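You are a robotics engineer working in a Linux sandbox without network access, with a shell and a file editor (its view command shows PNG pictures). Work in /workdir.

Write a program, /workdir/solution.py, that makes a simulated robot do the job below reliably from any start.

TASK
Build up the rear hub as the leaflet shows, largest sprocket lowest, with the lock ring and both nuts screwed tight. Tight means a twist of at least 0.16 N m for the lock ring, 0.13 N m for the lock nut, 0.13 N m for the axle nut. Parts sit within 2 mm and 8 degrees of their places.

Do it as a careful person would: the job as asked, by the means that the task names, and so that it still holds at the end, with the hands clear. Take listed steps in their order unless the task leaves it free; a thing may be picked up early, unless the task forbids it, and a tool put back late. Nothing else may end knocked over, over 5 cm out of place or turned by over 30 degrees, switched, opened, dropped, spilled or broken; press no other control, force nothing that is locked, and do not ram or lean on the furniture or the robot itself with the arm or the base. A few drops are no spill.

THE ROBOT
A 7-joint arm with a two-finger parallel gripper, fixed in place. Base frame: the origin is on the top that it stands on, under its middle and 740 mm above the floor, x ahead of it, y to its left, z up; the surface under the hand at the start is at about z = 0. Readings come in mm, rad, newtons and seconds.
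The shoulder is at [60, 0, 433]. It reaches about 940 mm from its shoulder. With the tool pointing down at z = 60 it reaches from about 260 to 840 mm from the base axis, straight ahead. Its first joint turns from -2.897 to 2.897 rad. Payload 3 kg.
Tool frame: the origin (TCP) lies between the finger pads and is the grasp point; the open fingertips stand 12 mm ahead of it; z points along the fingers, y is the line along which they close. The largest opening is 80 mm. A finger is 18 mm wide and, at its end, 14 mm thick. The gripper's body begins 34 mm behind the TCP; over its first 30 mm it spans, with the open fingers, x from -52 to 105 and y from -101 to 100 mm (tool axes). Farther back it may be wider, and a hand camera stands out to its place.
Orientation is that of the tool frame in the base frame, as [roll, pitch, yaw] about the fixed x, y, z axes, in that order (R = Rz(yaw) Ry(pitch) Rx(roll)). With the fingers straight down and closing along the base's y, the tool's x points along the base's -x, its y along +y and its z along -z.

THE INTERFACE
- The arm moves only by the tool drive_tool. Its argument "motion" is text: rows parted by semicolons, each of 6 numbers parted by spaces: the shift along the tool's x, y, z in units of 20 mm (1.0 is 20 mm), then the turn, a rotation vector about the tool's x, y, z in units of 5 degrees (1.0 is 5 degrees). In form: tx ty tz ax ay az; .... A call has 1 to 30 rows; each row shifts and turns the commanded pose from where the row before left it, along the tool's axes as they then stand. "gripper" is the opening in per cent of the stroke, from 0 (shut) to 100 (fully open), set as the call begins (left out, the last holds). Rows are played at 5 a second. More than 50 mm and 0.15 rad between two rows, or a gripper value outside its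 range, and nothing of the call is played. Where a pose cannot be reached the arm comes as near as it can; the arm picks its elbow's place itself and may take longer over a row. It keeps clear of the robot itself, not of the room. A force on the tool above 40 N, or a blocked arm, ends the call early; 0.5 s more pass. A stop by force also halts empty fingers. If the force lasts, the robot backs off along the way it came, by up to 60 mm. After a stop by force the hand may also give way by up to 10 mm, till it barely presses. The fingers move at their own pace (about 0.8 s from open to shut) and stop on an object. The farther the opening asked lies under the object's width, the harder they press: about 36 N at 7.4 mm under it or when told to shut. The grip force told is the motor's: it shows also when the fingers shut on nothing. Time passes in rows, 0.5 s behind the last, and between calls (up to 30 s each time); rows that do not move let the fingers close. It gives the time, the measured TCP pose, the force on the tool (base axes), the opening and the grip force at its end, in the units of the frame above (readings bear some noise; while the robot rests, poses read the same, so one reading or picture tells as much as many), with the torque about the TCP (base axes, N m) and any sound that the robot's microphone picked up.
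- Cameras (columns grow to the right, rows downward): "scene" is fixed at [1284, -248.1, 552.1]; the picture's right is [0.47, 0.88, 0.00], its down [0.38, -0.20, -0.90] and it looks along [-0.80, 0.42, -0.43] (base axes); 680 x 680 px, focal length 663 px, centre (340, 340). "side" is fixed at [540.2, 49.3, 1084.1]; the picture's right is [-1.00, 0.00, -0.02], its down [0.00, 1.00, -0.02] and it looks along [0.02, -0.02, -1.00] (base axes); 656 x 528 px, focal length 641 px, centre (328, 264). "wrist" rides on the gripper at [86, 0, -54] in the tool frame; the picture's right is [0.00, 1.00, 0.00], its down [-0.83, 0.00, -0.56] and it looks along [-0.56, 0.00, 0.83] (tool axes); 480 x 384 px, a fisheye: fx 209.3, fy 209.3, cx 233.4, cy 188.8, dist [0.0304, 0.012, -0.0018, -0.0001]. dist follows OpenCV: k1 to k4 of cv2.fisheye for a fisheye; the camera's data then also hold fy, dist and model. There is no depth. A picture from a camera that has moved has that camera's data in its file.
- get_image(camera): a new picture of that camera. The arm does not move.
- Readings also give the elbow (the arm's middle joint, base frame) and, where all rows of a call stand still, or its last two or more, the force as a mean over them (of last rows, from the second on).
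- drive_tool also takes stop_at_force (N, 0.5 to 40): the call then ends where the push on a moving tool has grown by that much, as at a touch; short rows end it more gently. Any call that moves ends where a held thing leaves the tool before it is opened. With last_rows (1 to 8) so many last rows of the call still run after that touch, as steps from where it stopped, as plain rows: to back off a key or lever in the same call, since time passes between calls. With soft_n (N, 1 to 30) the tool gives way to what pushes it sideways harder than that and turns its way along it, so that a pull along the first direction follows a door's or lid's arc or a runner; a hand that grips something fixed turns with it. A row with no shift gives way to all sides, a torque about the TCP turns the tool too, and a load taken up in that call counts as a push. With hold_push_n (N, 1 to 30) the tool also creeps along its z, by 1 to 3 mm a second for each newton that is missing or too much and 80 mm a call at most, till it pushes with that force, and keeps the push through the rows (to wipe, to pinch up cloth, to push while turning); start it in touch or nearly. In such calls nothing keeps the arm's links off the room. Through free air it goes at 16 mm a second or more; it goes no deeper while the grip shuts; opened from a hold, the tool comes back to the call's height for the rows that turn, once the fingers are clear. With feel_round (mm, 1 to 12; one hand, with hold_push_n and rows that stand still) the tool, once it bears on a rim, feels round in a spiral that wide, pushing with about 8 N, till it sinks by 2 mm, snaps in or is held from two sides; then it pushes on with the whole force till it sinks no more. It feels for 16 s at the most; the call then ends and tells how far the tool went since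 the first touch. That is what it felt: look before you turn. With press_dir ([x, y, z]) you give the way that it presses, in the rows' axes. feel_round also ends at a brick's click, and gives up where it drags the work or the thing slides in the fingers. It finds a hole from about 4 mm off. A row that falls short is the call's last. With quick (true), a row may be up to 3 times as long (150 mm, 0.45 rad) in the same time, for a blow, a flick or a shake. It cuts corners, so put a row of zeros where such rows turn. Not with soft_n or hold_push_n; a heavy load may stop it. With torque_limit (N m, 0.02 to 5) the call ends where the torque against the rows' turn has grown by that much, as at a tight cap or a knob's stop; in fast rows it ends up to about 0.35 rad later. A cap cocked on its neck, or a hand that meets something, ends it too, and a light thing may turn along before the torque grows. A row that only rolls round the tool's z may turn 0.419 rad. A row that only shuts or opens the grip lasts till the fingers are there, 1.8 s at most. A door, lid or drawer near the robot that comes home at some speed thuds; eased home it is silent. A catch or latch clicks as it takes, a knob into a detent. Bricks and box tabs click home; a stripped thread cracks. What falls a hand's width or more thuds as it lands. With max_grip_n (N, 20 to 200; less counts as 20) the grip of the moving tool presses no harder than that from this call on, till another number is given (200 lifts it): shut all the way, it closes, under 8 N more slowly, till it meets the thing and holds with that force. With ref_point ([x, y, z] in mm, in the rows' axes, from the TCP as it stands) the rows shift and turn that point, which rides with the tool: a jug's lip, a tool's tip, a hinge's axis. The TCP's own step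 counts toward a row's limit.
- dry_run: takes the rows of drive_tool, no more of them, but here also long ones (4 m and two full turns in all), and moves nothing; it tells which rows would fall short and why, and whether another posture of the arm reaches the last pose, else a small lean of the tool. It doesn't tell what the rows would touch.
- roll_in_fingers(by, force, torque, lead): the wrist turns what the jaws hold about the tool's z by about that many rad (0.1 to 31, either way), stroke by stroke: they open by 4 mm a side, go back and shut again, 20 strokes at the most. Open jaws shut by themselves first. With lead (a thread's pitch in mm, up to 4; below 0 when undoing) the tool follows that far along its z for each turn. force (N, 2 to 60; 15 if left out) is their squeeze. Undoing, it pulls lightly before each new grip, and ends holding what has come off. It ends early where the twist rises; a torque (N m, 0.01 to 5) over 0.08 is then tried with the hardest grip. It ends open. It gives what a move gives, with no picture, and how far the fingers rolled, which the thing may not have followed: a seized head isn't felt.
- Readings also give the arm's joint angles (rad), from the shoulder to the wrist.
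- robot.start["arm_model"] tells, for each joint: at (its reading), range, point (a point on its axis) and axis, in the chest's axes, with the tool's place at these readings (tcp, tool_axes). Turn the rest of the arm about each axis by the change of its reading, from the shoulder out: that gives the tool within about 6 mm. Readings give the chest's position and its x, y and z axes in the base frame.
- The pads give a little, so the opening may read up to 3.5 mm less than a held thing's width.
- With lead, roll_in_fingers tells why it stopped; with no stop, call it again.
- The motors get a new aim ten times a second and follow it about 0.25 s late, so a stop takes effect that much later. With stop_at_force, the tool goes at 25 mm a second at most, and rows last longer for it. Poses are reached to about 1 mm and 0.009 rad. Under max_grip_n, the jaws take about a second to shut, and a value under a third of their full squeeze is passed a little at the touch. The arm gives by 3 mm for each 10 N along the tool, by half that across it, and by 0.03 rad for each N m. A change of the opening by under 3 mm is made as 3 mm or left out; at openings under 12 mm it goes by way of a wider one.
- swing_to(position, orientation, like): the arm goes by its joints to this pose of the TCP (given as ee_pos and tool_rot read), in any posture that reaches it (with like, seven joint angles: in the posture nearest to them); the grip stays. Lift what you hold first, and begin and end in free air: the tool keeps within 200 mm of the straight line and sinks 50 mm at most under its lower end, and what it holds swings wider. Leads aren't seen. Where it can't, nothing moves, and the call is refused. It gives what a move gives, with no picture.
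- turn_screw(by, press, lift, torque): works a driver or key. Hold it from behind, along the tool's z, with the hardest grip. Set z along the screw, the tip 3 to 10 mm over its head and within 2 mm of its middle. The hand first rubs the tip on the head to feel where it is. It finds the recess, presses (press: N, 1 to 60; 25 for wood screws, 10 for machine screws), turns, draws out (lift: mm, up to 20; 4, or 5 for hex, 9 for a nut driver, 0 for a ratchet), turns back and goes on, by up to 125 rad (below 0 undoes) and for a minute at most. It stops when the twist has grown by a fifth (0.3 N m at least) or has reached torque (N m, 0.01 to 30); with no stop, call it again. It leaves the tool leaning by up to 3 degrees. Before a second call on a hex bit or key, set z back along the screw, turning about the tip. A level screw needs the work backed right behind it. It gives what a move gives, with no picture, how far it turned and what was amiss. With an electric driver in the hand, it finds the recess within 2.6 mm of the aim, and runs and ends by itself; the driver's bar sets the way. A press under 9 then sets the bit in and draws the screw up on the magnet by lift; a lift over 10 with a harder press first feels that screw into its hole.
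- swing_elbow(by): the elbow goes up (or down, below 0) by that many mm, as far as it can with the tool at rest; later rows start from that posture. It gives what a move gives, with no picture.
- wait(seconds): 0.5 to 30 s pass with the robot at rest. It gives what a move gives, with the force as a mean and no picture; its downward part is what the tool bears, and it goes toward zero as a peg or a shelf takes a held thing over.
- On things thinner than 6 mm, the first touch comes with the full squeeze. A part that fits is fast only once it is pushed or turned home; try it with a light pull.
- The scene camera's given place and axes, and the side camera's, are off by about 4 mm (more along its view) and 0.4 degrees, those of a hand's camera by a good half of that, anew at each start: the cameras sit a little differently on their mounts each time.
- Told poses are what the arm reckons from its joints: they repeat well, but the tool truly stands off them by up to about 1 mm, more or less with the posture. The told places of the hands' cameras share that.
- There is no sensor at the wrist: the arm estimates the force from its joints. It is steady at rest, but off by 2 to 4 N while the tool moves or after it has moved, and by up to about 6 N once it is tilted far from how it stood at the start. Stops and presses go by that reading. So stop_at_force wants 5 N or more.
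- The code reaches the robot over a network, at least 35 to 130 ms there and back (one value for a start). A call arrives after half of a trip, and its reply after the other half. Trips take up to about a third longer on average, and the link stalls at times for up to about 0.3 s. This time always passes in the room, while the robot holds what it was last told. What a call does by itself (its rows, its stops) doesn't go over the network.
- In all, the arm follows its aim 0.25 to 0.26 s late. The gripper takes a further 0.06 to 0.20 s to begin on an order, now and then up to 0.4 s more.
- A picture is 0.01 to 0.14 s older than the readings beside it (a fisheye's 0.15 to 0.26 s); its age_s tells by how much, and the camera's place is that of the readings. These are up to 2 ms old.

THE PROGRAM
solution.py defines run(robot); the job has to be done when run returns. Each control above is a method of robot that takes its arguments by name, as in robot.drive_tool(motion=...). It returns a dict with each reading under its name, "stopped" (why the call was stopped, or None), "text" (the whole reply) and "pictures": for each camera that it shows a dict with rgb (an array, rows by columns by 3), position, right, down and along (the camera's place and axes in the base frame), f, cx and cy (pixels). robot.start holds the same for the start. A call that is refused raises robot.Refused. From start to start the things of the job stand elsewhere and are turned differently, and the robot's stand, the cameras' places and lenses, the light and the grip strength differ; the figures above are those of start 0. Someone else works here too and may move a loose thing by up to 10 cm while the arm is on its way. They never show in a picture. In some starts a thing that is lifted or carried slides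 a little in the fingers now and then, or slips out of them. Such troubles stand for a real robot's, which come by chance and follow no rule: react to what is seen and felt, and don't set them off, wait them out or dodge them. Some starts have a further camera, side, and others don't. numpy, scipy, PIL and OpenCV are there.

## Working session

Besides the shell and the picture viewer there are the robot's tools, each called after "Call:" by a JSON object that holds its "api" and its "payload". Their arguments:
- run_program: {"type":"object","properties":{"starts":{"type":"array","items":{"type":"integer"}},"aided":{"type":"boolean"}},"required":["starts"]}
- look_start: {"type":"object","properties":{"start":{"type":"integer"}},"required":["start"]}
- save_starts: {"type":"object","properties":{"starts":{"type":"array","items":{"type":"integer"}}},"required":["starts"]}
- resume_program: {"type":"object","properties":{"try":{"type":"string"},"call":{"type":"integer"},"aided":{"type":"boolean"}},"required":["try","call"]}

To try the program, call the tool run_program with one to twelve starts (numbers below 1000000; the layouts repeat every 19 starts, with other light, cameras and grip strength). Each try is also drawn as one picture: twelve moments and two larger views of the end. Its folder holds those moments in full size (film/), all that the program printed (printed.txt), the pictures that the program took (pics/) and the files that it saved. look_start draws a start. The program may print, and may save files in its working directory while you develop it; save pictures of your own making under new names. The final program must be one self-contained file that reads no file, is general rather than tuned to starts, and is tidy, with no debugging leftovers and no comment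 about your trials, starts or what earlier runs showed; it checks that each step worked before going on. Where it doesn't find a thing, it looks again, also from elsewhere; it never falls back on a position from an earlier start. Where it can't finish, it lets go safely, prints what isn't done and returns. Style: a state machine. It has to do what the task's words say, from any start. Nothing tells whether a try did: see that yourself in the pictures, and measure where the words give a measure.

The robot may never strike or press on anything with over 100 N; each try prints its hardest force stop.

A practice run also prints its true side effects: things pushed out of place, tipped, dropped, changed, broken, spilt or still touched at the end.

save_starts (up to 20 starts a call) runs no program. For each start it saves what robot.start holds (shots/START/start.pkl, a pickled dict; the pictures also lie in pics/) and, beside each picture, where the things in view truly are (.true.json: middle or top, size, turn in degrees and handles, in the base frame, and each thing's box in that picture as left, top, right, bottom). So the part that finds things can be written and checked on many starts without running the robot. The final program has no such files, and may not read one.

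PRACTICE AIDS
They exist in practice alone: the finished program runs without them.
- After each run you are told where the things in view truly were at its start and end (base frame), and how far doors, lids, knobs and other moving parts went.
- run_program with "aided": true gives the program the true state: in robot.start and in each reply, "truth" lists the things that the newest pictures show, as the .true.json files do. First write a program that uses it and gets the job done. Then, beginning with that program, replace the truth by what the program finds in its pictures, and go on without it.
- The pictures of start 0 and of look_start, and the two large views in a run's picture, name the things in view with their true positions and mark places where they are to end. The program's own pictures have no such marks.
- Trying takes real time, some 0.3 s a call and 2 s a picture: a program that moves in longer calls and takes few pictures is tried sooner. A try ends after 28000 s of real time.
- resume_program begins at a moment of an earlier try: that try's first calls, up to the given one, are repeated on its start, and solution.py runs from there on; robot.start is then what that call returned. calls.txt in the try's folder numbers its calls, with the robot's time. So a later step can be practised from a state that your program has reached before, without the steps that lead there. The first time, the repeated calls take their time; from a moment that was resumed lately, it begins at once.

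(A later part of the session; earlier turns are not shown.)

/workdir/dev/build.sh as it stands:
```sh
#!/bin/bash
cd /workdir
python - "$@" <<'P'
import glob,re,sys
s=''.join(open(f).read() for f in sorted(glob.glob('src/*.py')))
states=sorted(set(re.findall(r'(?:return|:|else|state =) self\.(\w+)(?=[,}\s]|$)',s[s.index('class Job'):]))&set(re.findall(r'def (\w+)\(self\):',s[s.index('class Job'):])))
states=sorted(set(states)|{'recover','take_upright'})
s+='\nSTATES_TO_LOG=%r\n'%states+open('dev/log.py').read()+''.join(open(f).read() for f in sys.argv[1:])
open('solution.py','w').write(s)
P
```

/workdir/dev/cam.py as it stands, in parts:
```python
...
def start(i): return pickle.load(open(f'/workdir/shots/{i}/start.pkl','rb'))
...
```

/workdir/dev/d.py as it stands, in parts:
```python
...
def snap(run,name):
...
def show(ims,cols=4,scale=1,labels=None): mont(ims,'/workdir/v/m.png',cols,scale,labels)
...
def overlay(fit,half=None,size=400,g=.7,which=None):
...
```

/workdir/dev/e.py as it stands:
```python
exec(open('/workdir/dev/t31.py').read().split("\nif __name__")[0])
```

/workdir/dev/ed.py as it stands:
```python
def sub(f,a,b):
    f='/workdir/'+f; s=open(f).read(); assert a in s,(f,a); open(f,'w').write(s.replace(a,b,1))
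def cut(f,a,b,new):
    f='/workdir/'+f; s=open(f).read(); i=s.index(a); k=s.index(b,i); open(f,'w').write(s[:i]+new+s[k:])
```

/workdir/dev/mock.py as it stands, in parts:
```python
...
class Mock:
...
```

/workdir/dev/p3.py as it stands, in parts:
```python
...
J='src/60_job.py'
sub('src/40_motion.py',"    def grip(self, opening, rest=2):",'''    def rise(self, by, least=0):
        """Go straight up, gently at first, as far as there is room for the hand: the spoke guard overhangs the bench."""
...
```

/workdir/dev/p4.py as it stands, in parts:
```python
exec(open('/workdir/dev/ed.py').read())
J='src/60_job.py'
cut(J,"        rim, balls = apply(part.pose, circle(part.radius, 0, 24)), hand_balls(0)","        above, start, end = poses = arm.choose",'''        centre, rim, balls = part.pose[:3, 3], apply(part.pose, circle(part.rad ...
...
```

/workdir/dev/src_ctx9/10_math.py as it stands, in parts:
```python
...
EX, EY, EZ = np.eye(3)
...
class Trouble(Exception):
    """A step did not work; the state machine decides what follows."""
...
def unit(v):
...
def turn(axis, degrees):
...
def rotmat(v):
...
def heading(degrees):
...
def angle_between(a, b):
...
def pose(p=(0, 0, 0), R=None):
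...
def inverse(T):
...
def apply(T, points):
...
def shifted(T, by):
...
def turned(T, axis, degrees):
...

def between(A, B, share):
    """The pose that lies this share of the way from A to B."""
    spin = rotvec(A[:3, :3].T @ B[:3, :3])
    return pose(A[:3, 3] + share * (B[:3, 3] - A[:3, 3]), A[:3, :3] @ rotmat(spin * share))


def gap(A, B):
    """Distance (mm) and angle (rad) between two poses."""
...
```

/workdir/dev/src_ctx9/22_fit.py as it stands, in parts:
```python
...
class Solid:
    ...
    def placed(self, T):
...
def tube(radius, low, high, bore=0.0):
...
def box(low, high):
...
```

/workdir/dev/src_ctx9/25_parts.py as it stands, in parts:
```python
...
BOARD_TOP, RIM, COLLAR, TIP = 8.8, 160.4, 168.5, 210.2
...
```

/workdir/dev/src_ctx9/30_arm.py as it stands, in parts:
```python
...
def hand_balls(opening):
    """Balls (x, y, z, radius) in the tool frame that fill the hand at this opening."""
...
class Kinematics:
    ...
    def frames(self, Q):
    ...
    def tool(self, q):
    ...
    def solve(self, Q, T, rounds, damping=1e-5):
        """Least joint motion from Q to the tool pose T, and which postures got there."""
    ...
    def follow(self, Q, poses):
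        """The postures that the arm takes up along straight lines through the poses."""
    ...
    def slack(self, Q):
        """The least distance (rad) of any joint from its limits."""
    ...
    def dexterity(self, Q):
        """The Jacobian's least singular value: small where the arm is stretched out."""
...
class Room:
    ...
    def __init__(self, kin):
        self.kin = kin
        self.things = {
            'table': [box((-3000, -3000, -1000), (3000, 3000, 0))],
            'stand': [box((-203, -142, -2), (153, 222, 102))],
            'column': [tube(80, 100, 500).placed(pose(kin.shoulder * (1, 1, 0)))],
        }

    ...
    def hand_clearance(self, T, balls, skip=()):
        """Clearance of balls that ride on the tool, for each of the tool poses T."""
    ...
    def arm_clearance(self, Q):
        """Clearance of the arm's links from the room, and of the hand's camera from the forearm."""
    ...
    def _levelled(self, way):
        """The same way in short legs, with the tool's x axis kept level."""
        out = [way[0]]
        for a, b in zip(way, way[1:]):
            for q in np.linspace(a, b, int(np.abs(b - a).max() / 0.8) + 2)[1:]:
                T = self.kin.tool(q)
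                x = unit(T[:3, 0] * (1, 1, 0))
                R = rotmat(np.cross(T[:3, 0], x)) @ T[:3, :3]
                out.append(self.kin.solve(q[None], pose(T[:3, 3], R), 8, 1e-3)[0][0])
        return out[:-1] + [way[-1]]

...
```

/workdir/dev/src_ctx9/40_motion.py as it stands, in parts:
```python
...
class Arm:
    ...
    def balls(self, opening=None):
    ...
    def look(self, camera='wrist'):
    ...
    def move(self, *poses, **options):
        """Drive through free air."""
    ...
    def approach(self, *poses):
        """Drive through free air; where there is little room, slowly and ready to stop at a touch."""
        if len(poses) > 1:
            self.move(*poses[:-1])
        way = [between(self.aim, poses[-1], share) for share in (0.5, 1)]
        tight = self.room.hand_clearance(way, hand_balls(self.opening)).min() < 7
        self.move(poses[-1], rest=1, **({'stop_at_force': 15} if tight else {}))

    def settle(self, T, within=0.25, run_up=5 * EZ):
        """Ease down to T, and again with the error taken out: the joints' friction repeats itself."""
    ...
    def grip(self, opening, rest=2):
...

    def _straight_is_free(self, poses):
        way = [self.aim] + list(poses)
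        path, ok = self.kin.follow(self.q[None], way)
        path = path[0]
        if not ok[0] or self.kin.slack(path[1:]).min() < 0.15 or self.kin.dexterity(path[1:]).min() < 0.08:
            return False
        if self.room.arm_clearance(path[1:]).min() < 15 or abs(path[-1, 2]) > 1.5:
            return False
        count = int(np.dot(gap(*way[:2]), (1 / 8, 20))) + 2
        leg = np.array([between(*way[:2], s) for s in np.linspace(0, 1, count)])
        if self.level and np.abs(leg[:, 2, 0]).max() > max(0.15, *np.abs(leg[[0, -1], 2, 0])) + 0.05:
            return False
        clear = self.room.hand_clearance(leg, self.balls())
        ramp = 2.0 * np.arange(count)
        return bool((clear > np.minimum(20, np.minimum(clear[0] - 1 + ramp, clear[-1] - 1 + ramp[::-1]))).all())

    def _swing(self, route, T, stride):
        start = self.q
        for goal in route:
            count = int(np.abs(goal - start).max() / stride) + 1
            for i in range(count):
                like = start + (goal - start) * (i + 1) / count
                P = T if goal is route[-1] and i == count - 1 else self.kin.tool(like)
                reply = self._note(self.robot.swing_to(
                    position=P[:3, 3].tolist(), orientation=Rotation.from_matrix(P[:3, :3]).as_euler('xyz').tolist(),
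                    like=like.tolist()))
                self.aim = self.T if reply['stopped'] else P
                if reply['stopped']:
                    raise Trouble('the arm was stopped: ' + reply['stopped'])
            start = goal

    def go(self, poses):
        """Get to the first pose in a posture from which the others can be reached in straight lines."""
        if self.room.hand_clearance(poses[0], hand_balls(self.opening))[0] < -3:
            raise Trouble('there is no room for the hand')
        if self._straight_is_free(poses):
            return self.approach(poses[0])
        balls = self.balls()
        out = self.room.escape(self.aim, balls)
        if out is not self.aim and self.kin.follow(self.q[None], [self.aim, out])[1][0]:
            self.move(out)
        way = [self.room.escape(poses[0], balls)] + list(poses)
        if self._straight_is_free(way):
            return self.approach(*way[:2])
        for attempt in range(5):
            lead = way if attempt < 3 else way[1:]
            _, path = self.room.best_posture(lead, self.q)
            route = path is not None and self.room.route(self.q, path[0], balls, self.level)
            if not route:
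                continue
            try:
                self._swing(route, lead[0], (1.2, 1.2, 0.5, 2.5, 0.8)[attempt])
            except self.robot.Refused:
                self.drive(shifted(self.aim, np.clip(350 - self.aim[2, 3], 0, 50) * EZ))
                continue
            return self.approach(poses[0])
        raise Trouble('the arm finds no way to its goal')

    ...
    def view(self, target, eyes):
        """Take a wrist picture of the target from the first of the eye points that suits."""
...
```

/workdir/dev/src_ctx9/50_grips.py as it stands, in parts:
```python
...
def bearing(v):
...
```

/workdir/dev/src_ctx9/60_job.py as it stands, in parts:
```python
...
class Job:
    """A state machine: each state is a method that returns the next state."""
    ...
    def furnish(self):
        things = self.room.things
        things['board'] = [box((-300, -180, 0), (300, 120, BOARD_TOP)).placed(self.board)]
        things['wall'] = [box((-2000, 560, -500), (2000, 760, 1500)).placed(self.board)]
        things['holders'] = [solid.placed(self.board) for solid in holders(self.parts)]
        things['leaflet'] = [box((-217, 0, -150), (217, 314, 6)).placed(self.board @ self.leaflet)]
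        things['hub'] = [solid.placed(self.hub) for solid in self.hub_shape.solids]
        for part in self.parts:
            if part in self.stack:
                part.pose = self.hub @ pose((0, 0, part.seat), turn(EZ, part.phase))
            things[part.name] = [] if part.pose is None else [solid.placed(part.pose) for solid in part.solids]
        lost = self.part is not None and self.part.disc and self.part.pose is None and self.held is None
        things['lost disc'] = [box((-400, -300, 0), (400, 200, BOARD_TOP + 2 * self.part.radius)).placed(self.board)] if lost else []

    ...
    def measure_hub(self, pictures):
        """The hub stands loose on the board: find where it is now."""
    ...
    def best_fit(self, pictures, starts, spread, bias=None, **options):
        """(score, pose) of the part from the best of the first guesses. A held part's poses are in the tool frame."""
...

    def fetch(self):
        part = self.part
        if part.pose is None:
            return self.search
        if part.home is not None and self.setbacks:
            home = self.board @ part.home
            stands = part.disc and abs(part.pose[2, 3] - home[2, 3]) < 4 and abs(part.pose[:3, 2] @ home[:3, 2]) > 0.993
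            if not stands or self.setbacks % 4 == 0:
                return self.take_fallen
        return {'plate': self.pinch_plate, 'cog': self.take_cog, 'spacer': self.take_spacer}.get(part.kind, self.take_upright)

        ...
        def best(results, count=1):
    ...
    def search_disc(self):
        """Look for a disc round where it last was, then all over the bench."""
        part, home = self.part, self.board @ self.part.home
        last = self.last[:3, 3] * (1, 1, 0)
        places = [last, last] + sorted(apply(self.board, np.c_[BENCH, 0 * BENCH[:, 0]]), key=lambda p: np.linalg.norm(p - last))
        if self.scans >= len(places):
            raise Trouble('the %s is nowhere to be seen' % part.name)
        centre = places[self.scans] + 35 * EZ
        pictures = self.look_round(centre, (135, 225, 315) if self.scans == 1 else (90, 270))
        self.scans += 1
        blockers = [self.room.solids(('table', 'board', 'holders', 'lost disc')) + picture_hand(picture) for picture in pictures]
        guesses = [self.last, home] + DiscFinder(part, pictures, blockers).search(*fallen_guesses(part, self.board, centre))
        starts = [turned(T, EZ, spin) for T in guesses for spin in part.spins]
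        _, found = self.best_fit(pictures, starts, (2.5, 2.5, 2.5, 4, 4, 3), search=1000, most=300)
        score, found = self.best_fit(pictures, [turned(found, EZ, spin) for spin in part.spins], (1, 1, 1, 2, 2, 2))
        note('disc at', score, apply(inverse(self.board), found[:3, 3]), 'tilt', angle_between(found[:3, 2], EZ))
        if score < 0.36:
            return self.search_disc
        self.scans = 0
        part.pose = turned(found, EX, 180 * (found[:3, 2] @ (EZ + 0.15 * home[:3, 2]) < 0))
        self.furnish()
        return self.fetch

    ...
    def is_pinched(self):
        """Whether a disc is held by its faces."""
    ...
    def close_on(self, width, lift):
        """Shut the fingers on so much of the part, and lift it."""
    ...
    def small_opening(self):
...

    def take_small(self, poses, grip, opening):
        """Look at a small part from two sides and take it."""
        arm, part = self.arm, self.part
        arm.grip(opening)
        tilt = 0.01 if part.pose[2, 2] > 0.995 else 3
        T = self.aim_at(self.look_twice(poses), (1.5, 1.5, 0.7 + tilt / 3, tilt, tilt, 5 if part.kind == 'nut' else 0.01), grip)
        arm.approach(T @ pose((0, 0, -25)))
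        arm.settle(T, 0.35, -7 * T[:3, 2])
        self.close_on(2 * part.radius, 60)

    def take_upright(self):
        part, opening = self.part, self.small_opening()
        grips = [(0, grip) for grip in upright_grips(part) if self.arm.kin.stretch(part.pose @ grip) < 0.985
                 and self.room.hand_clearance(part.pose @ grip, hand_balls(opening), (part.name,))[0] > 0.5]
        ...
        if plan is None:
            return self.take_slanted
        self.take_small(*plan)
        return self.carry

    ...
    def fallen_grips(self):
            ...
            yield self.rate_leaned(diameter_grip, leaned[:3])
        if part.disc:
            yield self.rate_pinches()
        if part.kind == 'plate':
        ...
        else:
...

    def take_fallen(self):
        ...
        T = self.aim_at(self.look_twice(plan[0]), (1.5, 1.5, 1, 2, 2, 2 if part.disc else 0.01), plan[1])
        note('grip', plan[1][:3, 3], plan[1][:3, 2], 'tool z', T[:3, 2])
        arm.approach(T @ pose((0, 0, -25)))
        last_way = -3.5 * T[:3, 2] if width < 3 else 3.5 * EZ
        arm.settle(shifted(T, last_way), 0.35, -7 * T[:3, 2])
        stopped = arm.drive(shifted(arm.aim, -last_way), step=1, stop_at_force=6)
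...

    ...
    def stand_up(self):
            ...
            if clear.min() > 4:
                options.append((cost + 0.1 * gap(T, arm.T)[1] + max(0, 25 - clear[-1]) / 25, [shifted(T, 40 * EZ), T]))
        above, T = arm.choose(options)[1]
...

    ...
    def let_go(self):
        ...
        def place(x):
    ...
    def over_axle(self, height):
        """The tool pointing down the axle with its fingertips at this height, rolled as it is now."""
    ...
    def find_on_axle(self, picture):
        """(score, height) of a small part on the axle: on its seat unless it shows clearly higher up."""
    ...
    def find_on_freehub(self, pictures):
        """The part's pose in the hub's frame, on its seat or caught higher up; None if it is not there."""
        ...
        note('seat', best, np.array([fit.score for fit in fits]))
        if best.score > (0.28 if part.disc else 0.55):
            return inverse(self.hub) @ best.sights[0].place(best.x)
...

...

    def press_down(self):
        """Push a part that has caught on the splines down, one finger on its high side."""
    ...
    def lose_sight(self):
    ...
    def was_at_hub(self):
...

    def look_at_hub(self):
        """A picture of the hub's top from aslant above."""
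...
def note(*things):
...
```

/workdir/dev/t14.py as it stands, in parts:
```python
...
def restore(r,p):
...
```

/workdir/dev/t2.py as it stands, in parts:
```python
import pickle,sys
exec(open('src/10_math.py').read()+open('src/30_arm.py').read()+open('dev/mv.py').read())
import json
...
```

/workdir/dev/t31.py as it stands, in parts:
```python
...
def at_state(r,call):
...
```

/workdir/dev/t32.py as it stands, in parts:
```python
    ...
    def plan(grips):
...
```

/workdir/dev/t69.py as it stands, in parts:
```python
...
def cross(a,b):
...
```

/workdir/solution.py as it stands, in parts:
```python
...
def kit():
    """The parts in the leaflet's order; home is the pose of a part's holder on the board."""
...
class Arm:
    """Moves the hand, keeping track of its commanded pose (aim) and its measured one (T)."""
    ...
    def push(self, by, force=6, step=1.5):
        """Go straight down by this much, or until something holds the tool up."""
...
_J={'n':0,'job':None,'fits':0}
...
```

```bash
cd /workdir && cat > /tmp/p.py <<'E'
exec(open('/workdir/dev/ed.py').read())
J='src/60_job.py'
sub(J,"""        things['holders'] =""","""        things['shelves'] = [box((-1500, 150, -100), (-650, 600, 1500)).placed(self.board)]
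        things['holders'] =""")
sub('src/30_arm.py',"""            'column':""","""            'camera mast': [tube(30, 100, 1100).placed(pose((-162, 168, 0)))],
            'column':""")
# slot bonus
sub(J,"""        if part.home is not None and self.setbacks:
            home = self.board @ part.home
            stands = part.disc and abs(part.pose[2, 3] - home[2, 3]) < 4 and abs(part.pose[:3, 2] @ home[:3, 2]) > 0.993
            if not stands or self.setbacks % 4 == 0:
                return self.take_fallen
""","""        if part.home is not None and self.setbacks and (self.setbacks % 4 == 0 or not self.stands_in_slot(part.pose)):
            return self.take_fallen
""")
sub(J,"""    def fetch(self):""","""    def stands_in_slot(self, T):
        home = self.board @ self.part.home
        return self.part.disc and abs(T[2, 3] - home[2, 3]) < 4 and abs(T[:3, 2] @ home[:3, 2]) > 0.993

    def fetch(self):""")
sub(J,"""        if score < 0.36:
            return self.search_disc""","""        if score < (0.3 if self.stands_in_slot(found) else 0.36):
            return self.search_disc""")
# re-plan when the closer look leaves no room
sub(J,'''    def take_small(self, poses, grip, opening):
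        """Look at a small part from two sides and take it."""''','''    def hand_room(self, T):
        return self.room.hand_clearance(T, hand_balls(self.arm.opening), (self.part.name,))[0]

    def take_small(self, poses, grip, opening):
        """Look at a small part from two sides and take it, if it lies as it was thought to; tells whether it did."""''')
sub(J,"""        arm.approach(T @ pose((0, 0, -25)))
        arm.settle(T, 0.35, -7 * T[:3, 2])
        self.close_on(2 * part.radius, 60)
""","""        if self.hand_room(T) < -1.5:
            return False
        arm.approach(T @ pose((0, 0, -25)))
        arm.settle(T, 0.35, -7 * T[:3, 2])
        self.close_on(2 * part.radius, 60)
        return True
""")
sub(J,"""        self.take_small(*plan)
        return self.carry""","""        return self.carry if self.take_small(*plan) else self.fetch""")
sub(J,"""        self.take_small(*plan)
        return self.stand_up""","""        return self.stand_up if self.take_small(*plan) else self.fetch""")
sub(J,"""        note('grip', plan[1][:3, 3], plan[1][:3, 2], 'tool z', T[:3, 2])
""","""        note('grip', plan[1][:3, 3], plan[1][:3, 2], 'tool z', T[:3, 2])
        if self.hand_room(T) < -4.5:
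            return self.take_fallen
""")
# nearest stage
sub(J,"""options.append((cost + 0.1 * gap(T, arm.T)[1] + max(0, 25 - clear[-1]) / 25,""","""options.append((cost + np.dot(gap(T, arm.T), (0.002, 0.1)) + max(0, 25 - clear[-1]) / 25,""")
E
python /tmp/p.py
cat > dev/t90.py <<'E'
"carry paths from logged states"
exec(open('/workdir/dev/e.py').read())
import time
from mock import Mock
class S: pass
for k in ('Kinematics','pose','inverse','camera_pose','rotmat'): setattr(S,k,staticmethod(globals()[k]))
class Stop(Exception): pass
def carry(r,call,state):
    j=at_state(r,call); arm=j.arm; m=Mock(S,int(r.split('start')[1])%19); m.T=arm.T; m.q=arm.q; arm.robot=m; m.op=arm.opening=max(1.5,j.width-.6)
    Ts=[arm.T]; sw=[0]; d=m.drive_tool; s=m.swing_to; go=arm.go
    def drive(motion,**k):
        T=m.T
        for row in motion.split(';'):
            x=np.array(row.split(),float); T=T@pose(x[:3]*20,rotmat(np.radians(x[3:]*5))); Ts.append(T)
        return d(motion,**k)
    def swing(**k):
        q=m.q; out=s(**k); sw[0]+=1; Ts.extend(arm.kin.frames(np.linspace(q,m.q,6))[1:,7]); return out
    m.drive_tool=drive; m.swing_to=swing
    def g(poses): go(poses); raise Stop
    arm.go=g; t=time.process_time()
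    try: getattr(j,state)()
    except Stop: pass
    P=apply(inverse(j.board),np.array(Ts)[:,:3,3])
    return sw[0],P[:,2].max()-max(P[0,2],P[-1,2]),np.linalg.norm(np.diff(P,axis=0),axis=1).sum(),min(0,P[:,1].min()-min(P[0,1],-200)),time.process_time()-t
if __name__=='__main__':
    for state in sys.argv[2:]:
        out=[]
        for f in sorted(glob.glob('/workdir/runs/%s*/log.txt'%sys.argv[1])):
            r=f.split('/')[3]; L=re.findall(r' c(\d+) == %s '%state,open(f).read())
            for c in L[::2 if len(L)>3 else 1][:3]:
                try: out.append(carry(r,int(c),state))
                except Trouble as e: print(r,c,e)
        o=np.array(out); print(state,len(o),'with swings',(o[:,0]>0).mean().round(2),'mean(swings,over,len,beyond,cpu)',o.mean(0),'max',np.abs(o).max(0))
E
timeout 550 python dev/t90.py 030 stand_up onto_axle
```

```text
stand_up 16 with swings 0.44 mean(swings,over,len,beyond,cpu) [  1.25  29.56 216.85 -23.37   0.82] max [   4.    184.85 1441.6   369.61    2.26]
onto_axle 30 with swings 0.97 mean(swings,over,len,beyond,cpu) [  1.87  44.65 370.81   0.     0.66] max [  4.   216.73 656.74   0.     1.05]
```

```bash
cd /workdir && cat > /tmp/p.py <<'E'
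exec(open('/workdir/dev/ed.py').read())
M='src/40_motion.py'
cut(M,"    def _straight_is_free(self, poses):","    def _swing(",'''    def _hand_is_free(self, way):
        poses = np.array([between(a, b, share) for a, b in zip(way, way[1:])
                          for share in np.linspace(0, 1, int(np.dot(gap(a, b), (1 / 8, 20))) + 2)])
        if self.level and np.abs(poses[:, 2, 0]).max() > max(0.15, *np.abs(poses[[0, -1], 2, 0])) + 0.05:
            return False
        clear = self.room.hand_clearance(poses, self.balls())
        ramp = 2.0 * np.arange(len(poses))
        return bool((clear > np.minimum(20, np.minimum(clear[0] - 1 + ramp, clear[-1] - 1 + ramp[::-1]))).all())

    def _arm_follows(self, way):
        path, ok = self.kin.follow(self.q[None], way)
        path = path[0, 1:]
        return bool(ok[0] and self.kin.slack(path).min() > 0.15 and self.kin.dexterity(path).min() > 0.08
                    and self.room.arm_clearance(path).min() > 15 and abs(path[-1, 2]) < 1.5)

    def _straight_is_free(self, poses, via=()):
        return self._hand_is_free([self.aim, *via, poses[0]]) and self._arm_follows([self.aim, *via, *poses])

    def _low_detours(self, goal):
        """Poses by way of which a load may get round the things on the bench without being lifted high."""
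        yield []
        aside, top = unit(np.cross(EZ, (goal - self.aim)[:3, 3])), max(goal[2, 3], self.aim[2, 3])
        for up, out in ((0, 0), (25, 0), (0, 50), (0, -50), (60, 0), (25, 90), (25, -90), (110, 0)) if len(self.load) else ():
            for shares in ((0.5,), (0.25, 0.75), (0, 0.6), (0.4, 1)):
                via = [shifted(between(self.aim, goal, share), out * aside) for share in shares]
                yield [shifted(T, (top + up - T[2, 3]) * EZ) for T in via]

''')
sub(M,"""        if self._straight_is_free(way):
            return self.approach(*way[:2])
""","""        for via in self._low_detours(way[0]):
            if self._straight_is_free(way, via):
                return self.approach(*via, *way[:2])
""")
E
python /tmp/p.py; timeout 550 python dev/t90.py 030 stand_up onto_axle
```

```text
stand_up 16 with swings 0.12 mean(swings,over,len,beyond,cpu) [  0.31   3.   143.81  -1.1    1.11] max [  4.    25.   301.37  13.33   3.01]
onto_axle 30 with swings 0.07 mean(swings,over,len,beyond,cpu) [  0.13  30.11 347.06   0.     0.75] max [  2.    33.22 456.26   0.     4.65]
```

```bash
cd /workdir && cat > /tmp/p.py <<'E'
exec(open('/workdir/dev/ed.py').read())
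M='src/40_motion.py'
sub(M,"""        if len(poses) > 1:
            self.move(*poses[:-1])
""","""        for T in poses[:-1]:
            self.move(T)
""")
E
python /tmp/p.py; timeout 550 python dev/t90.py 030 thread_plate thread_ring; git -C /workdir status 2>/dev/null | head -1; mkdir -p /tmp/new && cp src/40_motion.py /tmp/new/ && cp dev/src_ctx9/40_motion.py src/ && timeout 250 python dev/t90.py 030 thread_plate thread_ring; cp /tmp/new/40_motion.py src/
```

```text
thread_plate 27 with swings 0.56 mean(swings,over,len,beyond,cpu) [  2.7   89.97 348.64  -4.36   2.56] max [   8.    418.82 1188.56  117.75    6.52]
thread_ring 36 with swings 0.03 mean(swings,over,len,beyond,cpu) [  0.08   6.39 353.78   0.     1.43] max [  3.    80.   490.3    0.     4.95]
thread_plate 27 with swings 1.0 mean(swings,over,len,beyond,cpu) [  4.52 133.76 509.27  -1.88   1.84] max [   8.    413.04 1222.36   50.7     4.79]
thread_ring 36 with swings 0.94 mean(swings,over,len,beyond,cpu) [  2.17  47.81 464.39  -7.91   1.12] max [  4.   197.67 959.47 211.4    3.08]
```

```bash
cd /workdir && cat > /tmp/p.py <<'E'
exec(open('/workdir/dev/ed.py').read())
M='src/40_motion.py'
sub(M,"""            for shares in ((0.5,), (0.25, 0.75), (0, 0.6), (0.4, 1)):
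                via = [shifted(between(self.aim, goal, share), out * aside) for share in shares]
                yield [shifted(T, (top + up - T[2, 3]) * EZ) for T in via]
""","""            for shares in ((0.5,), (0.25, 0.75), (0, 0.3, 0.6), (0.4, 0.7, 1)):
                via = [shifted(between(self.aim, goal, share), out * aside) for share in shares]
                yield [shifted(levelled(T) if self.level else T, (top + up - T[2, 3]) * EZ) for T in via]
""")
sub('src/30_arm.py',"""                T = self.kin.tool(q)
                x = unit(T[:3, 0] * (1, 1, 0))
                R = rotmat(np.cross(T[:3, 0], x)) @ T[:3, :3]
                out.append(self.kin.solve(q[None], pose(T[:3, 3], R), 8, 1e-3)[0][0])
""","""                out.append(self.kin.solve(q[None], levelled(self.kin.tool(q)), 8, 1e-3)[0][0])
""")
sub('src/10_math.py',"""def between(A, B, share):""",'''def levelled(T):
    """The pose, tipped so that its x axis lies about level."""
    return pose(T[:3, 3], rotmat(np.cross(T[:3, 0], unit(T[:3, 0] * (1, 1, 0)))) @ T[:3, :3])


def between(A, B, share):''')
E
python /tmp/p.py; timeout 550 python dev/t90.py 030 thread_plate
```

```text
thread_plate 27 with swings 0.22 mean(swings,over,len,beyond,cpu) [  1.07  65.16 297.49  -0.04   4.1 ] max [  8.   311.53 948.58   1.01  10.16]
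```

```bash
cd /workdir && cat > /tmp/p.py <<'E'
exec(open('/workdir/dev/ed.py').read())
J='src/60_job.py'
cut(J,"""        if best.score > (0.28 if part.disc else 0.55):""","    def press_down(self):",'''        return inverse(self.hub) @ best.sights[0].place(best.x) if best.score > (0.28 if part.disc else 0.55) else None

    def find_on_rim(self, pictures):
        """The part's pose in the hub's frame, if it lies cocked or off centre on the freehub's rim."""
        part = self.part
        lies = [pose(RIM * EZ)] + [pose(off * heading(a) + (RIM + 1 - tilt / 5) * EZ, turn(heading(a + 90), tilt))
                                   for off, tilt in ((1, 14), (1, 28), (6, 9), (6, 24)) for a in range(0, 360, 45)]
        starts = [turned(self.hub @ T, EZ, part.phase + spin) for T in lies for spin in sorted(part.spins, key=abs)[:3]]
        _, found = self.best_fit(pictures, starts, (2, 2, 2, 5, 5, 3), search=800, rounds=2, most=300)
        score, found = self.best_fit(pictures, [turned(found, EZ, spin) for spin in part.spins], (1, 1, 1, 2, 2, 2))
        return inverse(self.hub) @ found if score > (0.33 if part.disc else 0.55) else None

    def check_seat(self):
        arm, part = self.arm, self.part
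        self.let_go()
        picture = arm.look()
        part.pose = self.hub @ pose((0, 0, part.seat))
        self.furnish()
        self.measure_hub([picture])
        found = self.find_on_freehub([picture])
        if found is None:
            raise Trouble('the %s is not on its splines' % part.name)
        return self.judge_seat(found)

    def judge_seat(self, found):
        """The state that follows for a part in this pose on the hub."""
        part, off_centre = self.part, np.hypot(*found[:2, 3]) > 3.5
        part.pose = self.hub @ found
        self.furnish()
        if found[2, 3] < part.seat + (1.6 if part.seat < 155 else 1.0) and not off_centre:
            return self.count_in
        self.presses += 1
        if self.presses > 12:
            raise Trouble('the %s does not go home' % part.name)
        regrip = self.presses % 3 > 0 if off_centre else self.presses % 3 == 0
        return self.take_fallen if regrip and found[2, 3] > 153 else self.press_down

''')
cut(J,"    def look_at_hub(self):","        if part.disc:\n            return self.search_disc",'''    def look_at_hub(self, side=0, far=85):
        """A picture of the hub's top from aslant above; the side counts from where the camera is."""
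        top = apply(self.hub, (0, 0, RIM))
        near = bearing(self.arm.T[:3, 3] + 80 * self.arm.T[:3, 0] - top) + side
        return self.arm.view(top, [top + far * heading(near + a) + 135 * EZ for a in (0, 60, -60, 120, -120, 180)])

    def locate_on_hub(self):
        """The state that follows if the part is somewhere on the hub, else None."""
        arm, part = self.arm, self.part
        pictures = [self.look_at_hub()]
        self.measure_hub(pictures)
        if part.small:
            score, height = self.find_on_axle(pictures[0])
            if score < 0.38:
                return None
            part.pose = self.hub @ pose((0, 0, height))
            arm.grip(self.small_opening() + 10)
            arm.go([self.over_axle(TIP + 8), self.over_axle(RIM)])
            return self.check_on_axle
        pictures += [self.look_at_hub(120), self.look_at_hub(120, 40)]
        self.measure_hub(pictures)
        found = self.find_on_freehub(pictures)
        found = self.find_on_rim(pictures) if found is None else found
        return None if found is None else self.judge_seat(found)

    def locate(self):
        """The part is not in the hand: look on the hub, where it last was, and in its holder, before searching the bench."""
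        part = self.part
        self.lose_sight()
        state = self.was_at_hub() and self.locate_on_hub()
        if state:
            return state
''')
E
python /tmp/p.py; cat dev/x8.py; cat > /tmp/a.py <<'E'
exec(open('/workdir/dev/e.py').read())
import time
def note(*a): print('   ',*[('%.2f sup %d'%(t.score,t.support) if isinstance(t,Fit) else t) for t in a])
for ns in ((86,118,122),(86,89,122),(85,86,122),(118,120,122)):
    P=[snap('030_start113',n) for n in ns]; j=restore('030_start113',P[0]); j.part.phase=40; t=time.process_time()
    j.measure_hub(P)
    print(ns,j.find_on_freehub(P)); f=j.find_on_rim(P); print(f if f is None else (f[:3,3],angle_between(f[:3,2],EZ)),time.process_time()-t)
    tr=[x for x in P[0].truth if 'sprocket' in x['name'] and x['size'][0]<55][0]; print('true',apply(inverse(j.hub),tr['centre']))
E
python /tmp/a.py
```

```text
_run=run
def run(robot):
    seed=int(np.asarray(robot.start['pictures']['scene']['rgb']).sum())%100000; rng=np.random.default_rng(seed)
    lo,hi=RANGES[seed%len(RANGES)]; done=set(); move=Arm.move; nxt=Job.next_part
    def next_part(self):
        if len(self.stack)>=hi: return None
        return nxt(self)
    Job.next_part=next_part
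    def lift(a,*poses,**k):
        j=_J['job']; part=j.part
        if k.get('step')!=30 or j.held is None or part.name in done or not lo<=j.parts.index(part)<hi: return move(a,*poses,**k)
        done.add(part.name); mode=rng.choice(['lift','lift','route']); h=rng.uniform(30,90) if part.disc else rng.uniform(8,30)
        if mode=='lift': move(a,*[shifted(a.aim,s*h*EZ) for s in (.2,1)],step=31)
        else:
            move(a,*poses,step=31); move(a,shifted(a.aim,max(0,150-a.aim[2,3])*EZ))
            goal=min((j.tool_for(TIP+12,ph) for ph in range(0,360,40)),key=lambda T:gap(T,a.aim)[1])
            a.go([between(a.aim,goal,rng.uniform(.05,.4))])
        a.drive(shifted(a.aim,25*EZ),rest=8,opening=min(80,a.opening+8)); a.grip(j.width-2.8 if part.soft else 0,3)
        note('DROP',part.name,mode); raise Trouble('dropped on purpose')
    Arm.move=lift; _J['tmax']=2200
    _run(robot)
RANGES=[(0,7),(7,14)]
    hub 0.36 sup 215
    hub 0.36 sup 217
    seat 0.11 sup 89 [0.07 0.11]
(86, 118, 122) None
    fit 12 tooth sprocket 0.42506072345812723 0.43 sup 265 of 99 [0.42 0.42 0.42 0.42]
    fit 12 tooth sprocket 0.42269415174934416 0.42 sup 357 of 7 [0.4  0.38 0.17 0.17]
(array([  5.87,   4.15, 160.37]), 10.042457159050809) 31.259908203000002
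true [  0.15  -0.39 131.75]
    hub 0.31 sup 196
    hub 0.31 sup 199
    seat 0.12 sup 75 [0.12 0.11]
(86, 89, 122) None
    fit 12 tooth sprocket 0.4441702194511082 0.44 sup 298 of 99 [0.44 0.44 0.44 0.44]
    fit 12 tooth sprocket 0.4726235289454876 0.47 sup 503 of 7 [0.43 0.42 0.15 0.14]
(array([  5.69,   3.93, 160.83]), 9.765969148955882) 31.505276829000003
true [  0.28  -0.09 132.05]
    hub 0.38 sup 218
    hub 0.38 sup 222
    seat 0.13 sup 93 [0.12 0.13]
(85, 86, 122) None
    fit 12 tooth sprocket 0.4211130082241227 0.42 sup 287 of 99 [0.42 0.42 0.42 0.42]
    fit 12 tooth sprocket 0.4255981737745451 0.43 sup 359 of 7 [0.41 0.4  0.18 0.17]
(array([  5.3 ,   4.84, 162.42]), 11.467022948580922) 32.81120865799999
true [  0.3   -0.39 131.86]
    hub 0.29 sup 184
    hub 0.29 sup 185
    seat 0.11 sup 66 [0.06 0.11]
(118, 120, 122) None
    fit 12 tooth sprocket 0.4784643711820463 0.48 sup 286 of 99 [0.48 0.48 0.48 0.48]
    fit 12 tooth sprocket 0.4833840334481125 0.48 sup 423 of 7 [0.44 0.43 0.17 0.16]
(array([  6.1 ,   4.28, 159.92]), 9.59730978489706) 31.959814640999994
true [ -0.03  -0.6  131.75]
```

```bash
cd /workdir && cat > /tmp/a.py <<'E'
exec(open('/workdir/dev/e.py').read())
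import time
last=[0]
def note(*a):
    if a[0]=='fit': last[0]=a[2]
for r in ('030_start114','030_start117'):
  L=open(f'/workdir/runs/{r}/log.txt').read()
  out=[]
  for m in re.finditer(r'== check_seat (.*?) real.*\n.*pic (\d+) wrist',L):
    p=snap(r,int(m.group(2))); j=restore(r,p); j.stack.append(j.part); j.part=j.parts[len(j.stack)]; j.held=None; j.part.pose=None; j.furnish()
    if j.part.small: continue
    j.find_on_rim([p]); out.append('%s %.2f'%(j.part.name[:2],last[0]))
  print(r,out)
E
timeout 570 python /tmp/a.py
```

```text
030_start114 ['28 0.60', 'sp 0.15', '24 0.17', 'sp 0.21', '21 0.22', 'sp 0.28', '18 0.22', 'sp 0.30', '16 0.30', 'sp 0.29', '14 0.29', 'sp 0.30', '12 0.33']
030_start117 ['28 0.69', 'sp 0.18', '24 0.17', 'sp 0.18', '21 0.24', 'sp 0.32', '18 0.23', 'sp 0.30', '16 0.30', 'sp 0.37', '14 0.33', 'sp 0.31', '12 0.41']
```

```bash
cd /workdir && cat > /tmp/a.py <<'E'
exec(open('/workdir/dev/e.py').read())
last=[0]
def note(*a):
    if a[0]=='fit': last[:]=[a[2],a[3]]
ims=[]
for r in ('030_start114','030_start117'):
  L=open(f'/workdir/runs/{r}/log.txt').read()
  for m in re.finditer(r'== check_seat (.*?) real.*\n.*pic (\d+) wrist',L):
    if m.group(1) not in ('spoke guard','spacer 6'): continue
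    p=snap(r,int(m.group(2))); j=restore(r,p); j.stack.append(j.part); j.part=j.parts[len(j.stack)]; j.held=None; j.part.pose=None; j.furnish()
    j.find_on_rim([p]); f=last[1]; T=inverse(j.hub)@f.sights[0].place(f.x); print(j.part.name,last[0],f.support,T[:3,3],angle_between(T[:3,2],EZ)); ims+=overlay(f,60,350)
show(ims,4)
E
timeout 570 python /tmp/a.py
```

```text
28 tooth sprocket 0.6010667573813994 238.62350268041553 [  0.23  -6.74 168.89] 8.758353874980081
12 tooth sprocket 0.35487855255833795 60.11642680338244 [ -3.38  -0.22 158.07] 9.146771230727714
28 tooth sprocket 0.2456462194623992 122.72485124341465 [ -1.35  -0.21 156.54] 25.851672258673755
12 tooth sprocket 0.42751517525283733 53.52489994165523 [ -3.96  -0.31 155.04] 25.845862802522664
```

View /workdir/v/m.png

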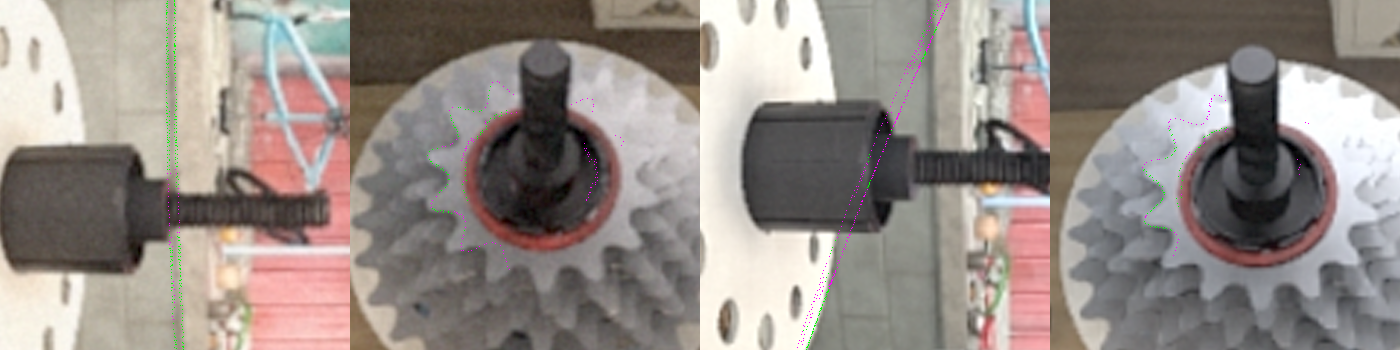

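```bash
cd /workdir && sed -i 's/if score > (0.33 if part.disc else 0.55) else None/if score > (0.35 if part.disc else 0.55) else None/' src/60_job.py && cat > dev/x10.py <<'E'

_run=run
def run(robot):
    seed=int(np.asarray(robot.start['pictures']['scene']['rgb']).sum())%100000; rng=np.random.default_rng(seed)
    names=[p.name for p in kit()]; drops=set(rng.choice(names[:14],3,replace=False)); move=Arm.move
    aside={rng.choice(names[1:])} if rng.random()<.5 else set(); push={rng.choice(names[14:18])} if not aside else set()
    print('drops',sorted(map(str,drops)),'aside',*aside,'shove',*push)
    def descend(a,*poses,**k):
        j=_J['job']; part=j.part
        if k.get('step')!=25 or j.held is None or part.name not in drops or len(poses)!=2: return move(a,*poses,**k)
        drops.discard(part.name); T=shifted(between(poses[0],poses[1],rng.uniform(0,.7)),np.r_[rng.normal(0,2,2),0]); move(a,T,step=25)
        if j.is_pinched(): a.grip(9); a.move(a.aim@pose((0,0,-30)),step=40)
        else: a.drive(rest=4,opening=min(80,a.opening+8)); a.move(shifted(a.aim,25*EZ))
        a.grip(0,3)
        note('DROP',part.name); raise Trouble('dropped on purpose')
    Arm.move=descend
    for n in ('thread_plate','thread_ring','onto_axle'):
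        def g(j,f=getattr(Job,n)):
            if j.part.name in aside: aside.clear(); j.setbacks+=1; return j.put_aside
            return f(j)
        setattr(Job,n,g)
    def up(j,f=Job.take_upright):
        if j.part.name in push: push.clear(); return j.shove
        return f(j)
    Job.take_upright=up; _J['tmax']=3600
    _run(robot)
E
dev/build.sh dev/x10.py && python -c "
import ast;ast.parse(open('solution.py').read())" && grep -n "^STATES_TO_LOG" solution.py | cut -c1-700
```

```text
2458:STATES_TO_LOG=['calibrate', 'carry', 'check_on_axle', 'check_seat', 'count_in', 'fetch', 'locate', 'next_part', 'onto_axle', 'pinch_plate', 'press_down', 'press_down_axle', 'put_aside', 'recover', 'scan', 'screw_down', 'search', 'search_disc', 'shove', 'slide_on', 'stand_in_slot', 'stand_up', 'survey', 'take_cog', 'take_fallen', 'take_slanted', 'take_spacer', 'take_upright', 'thread_plate', 'thread_ring']
```

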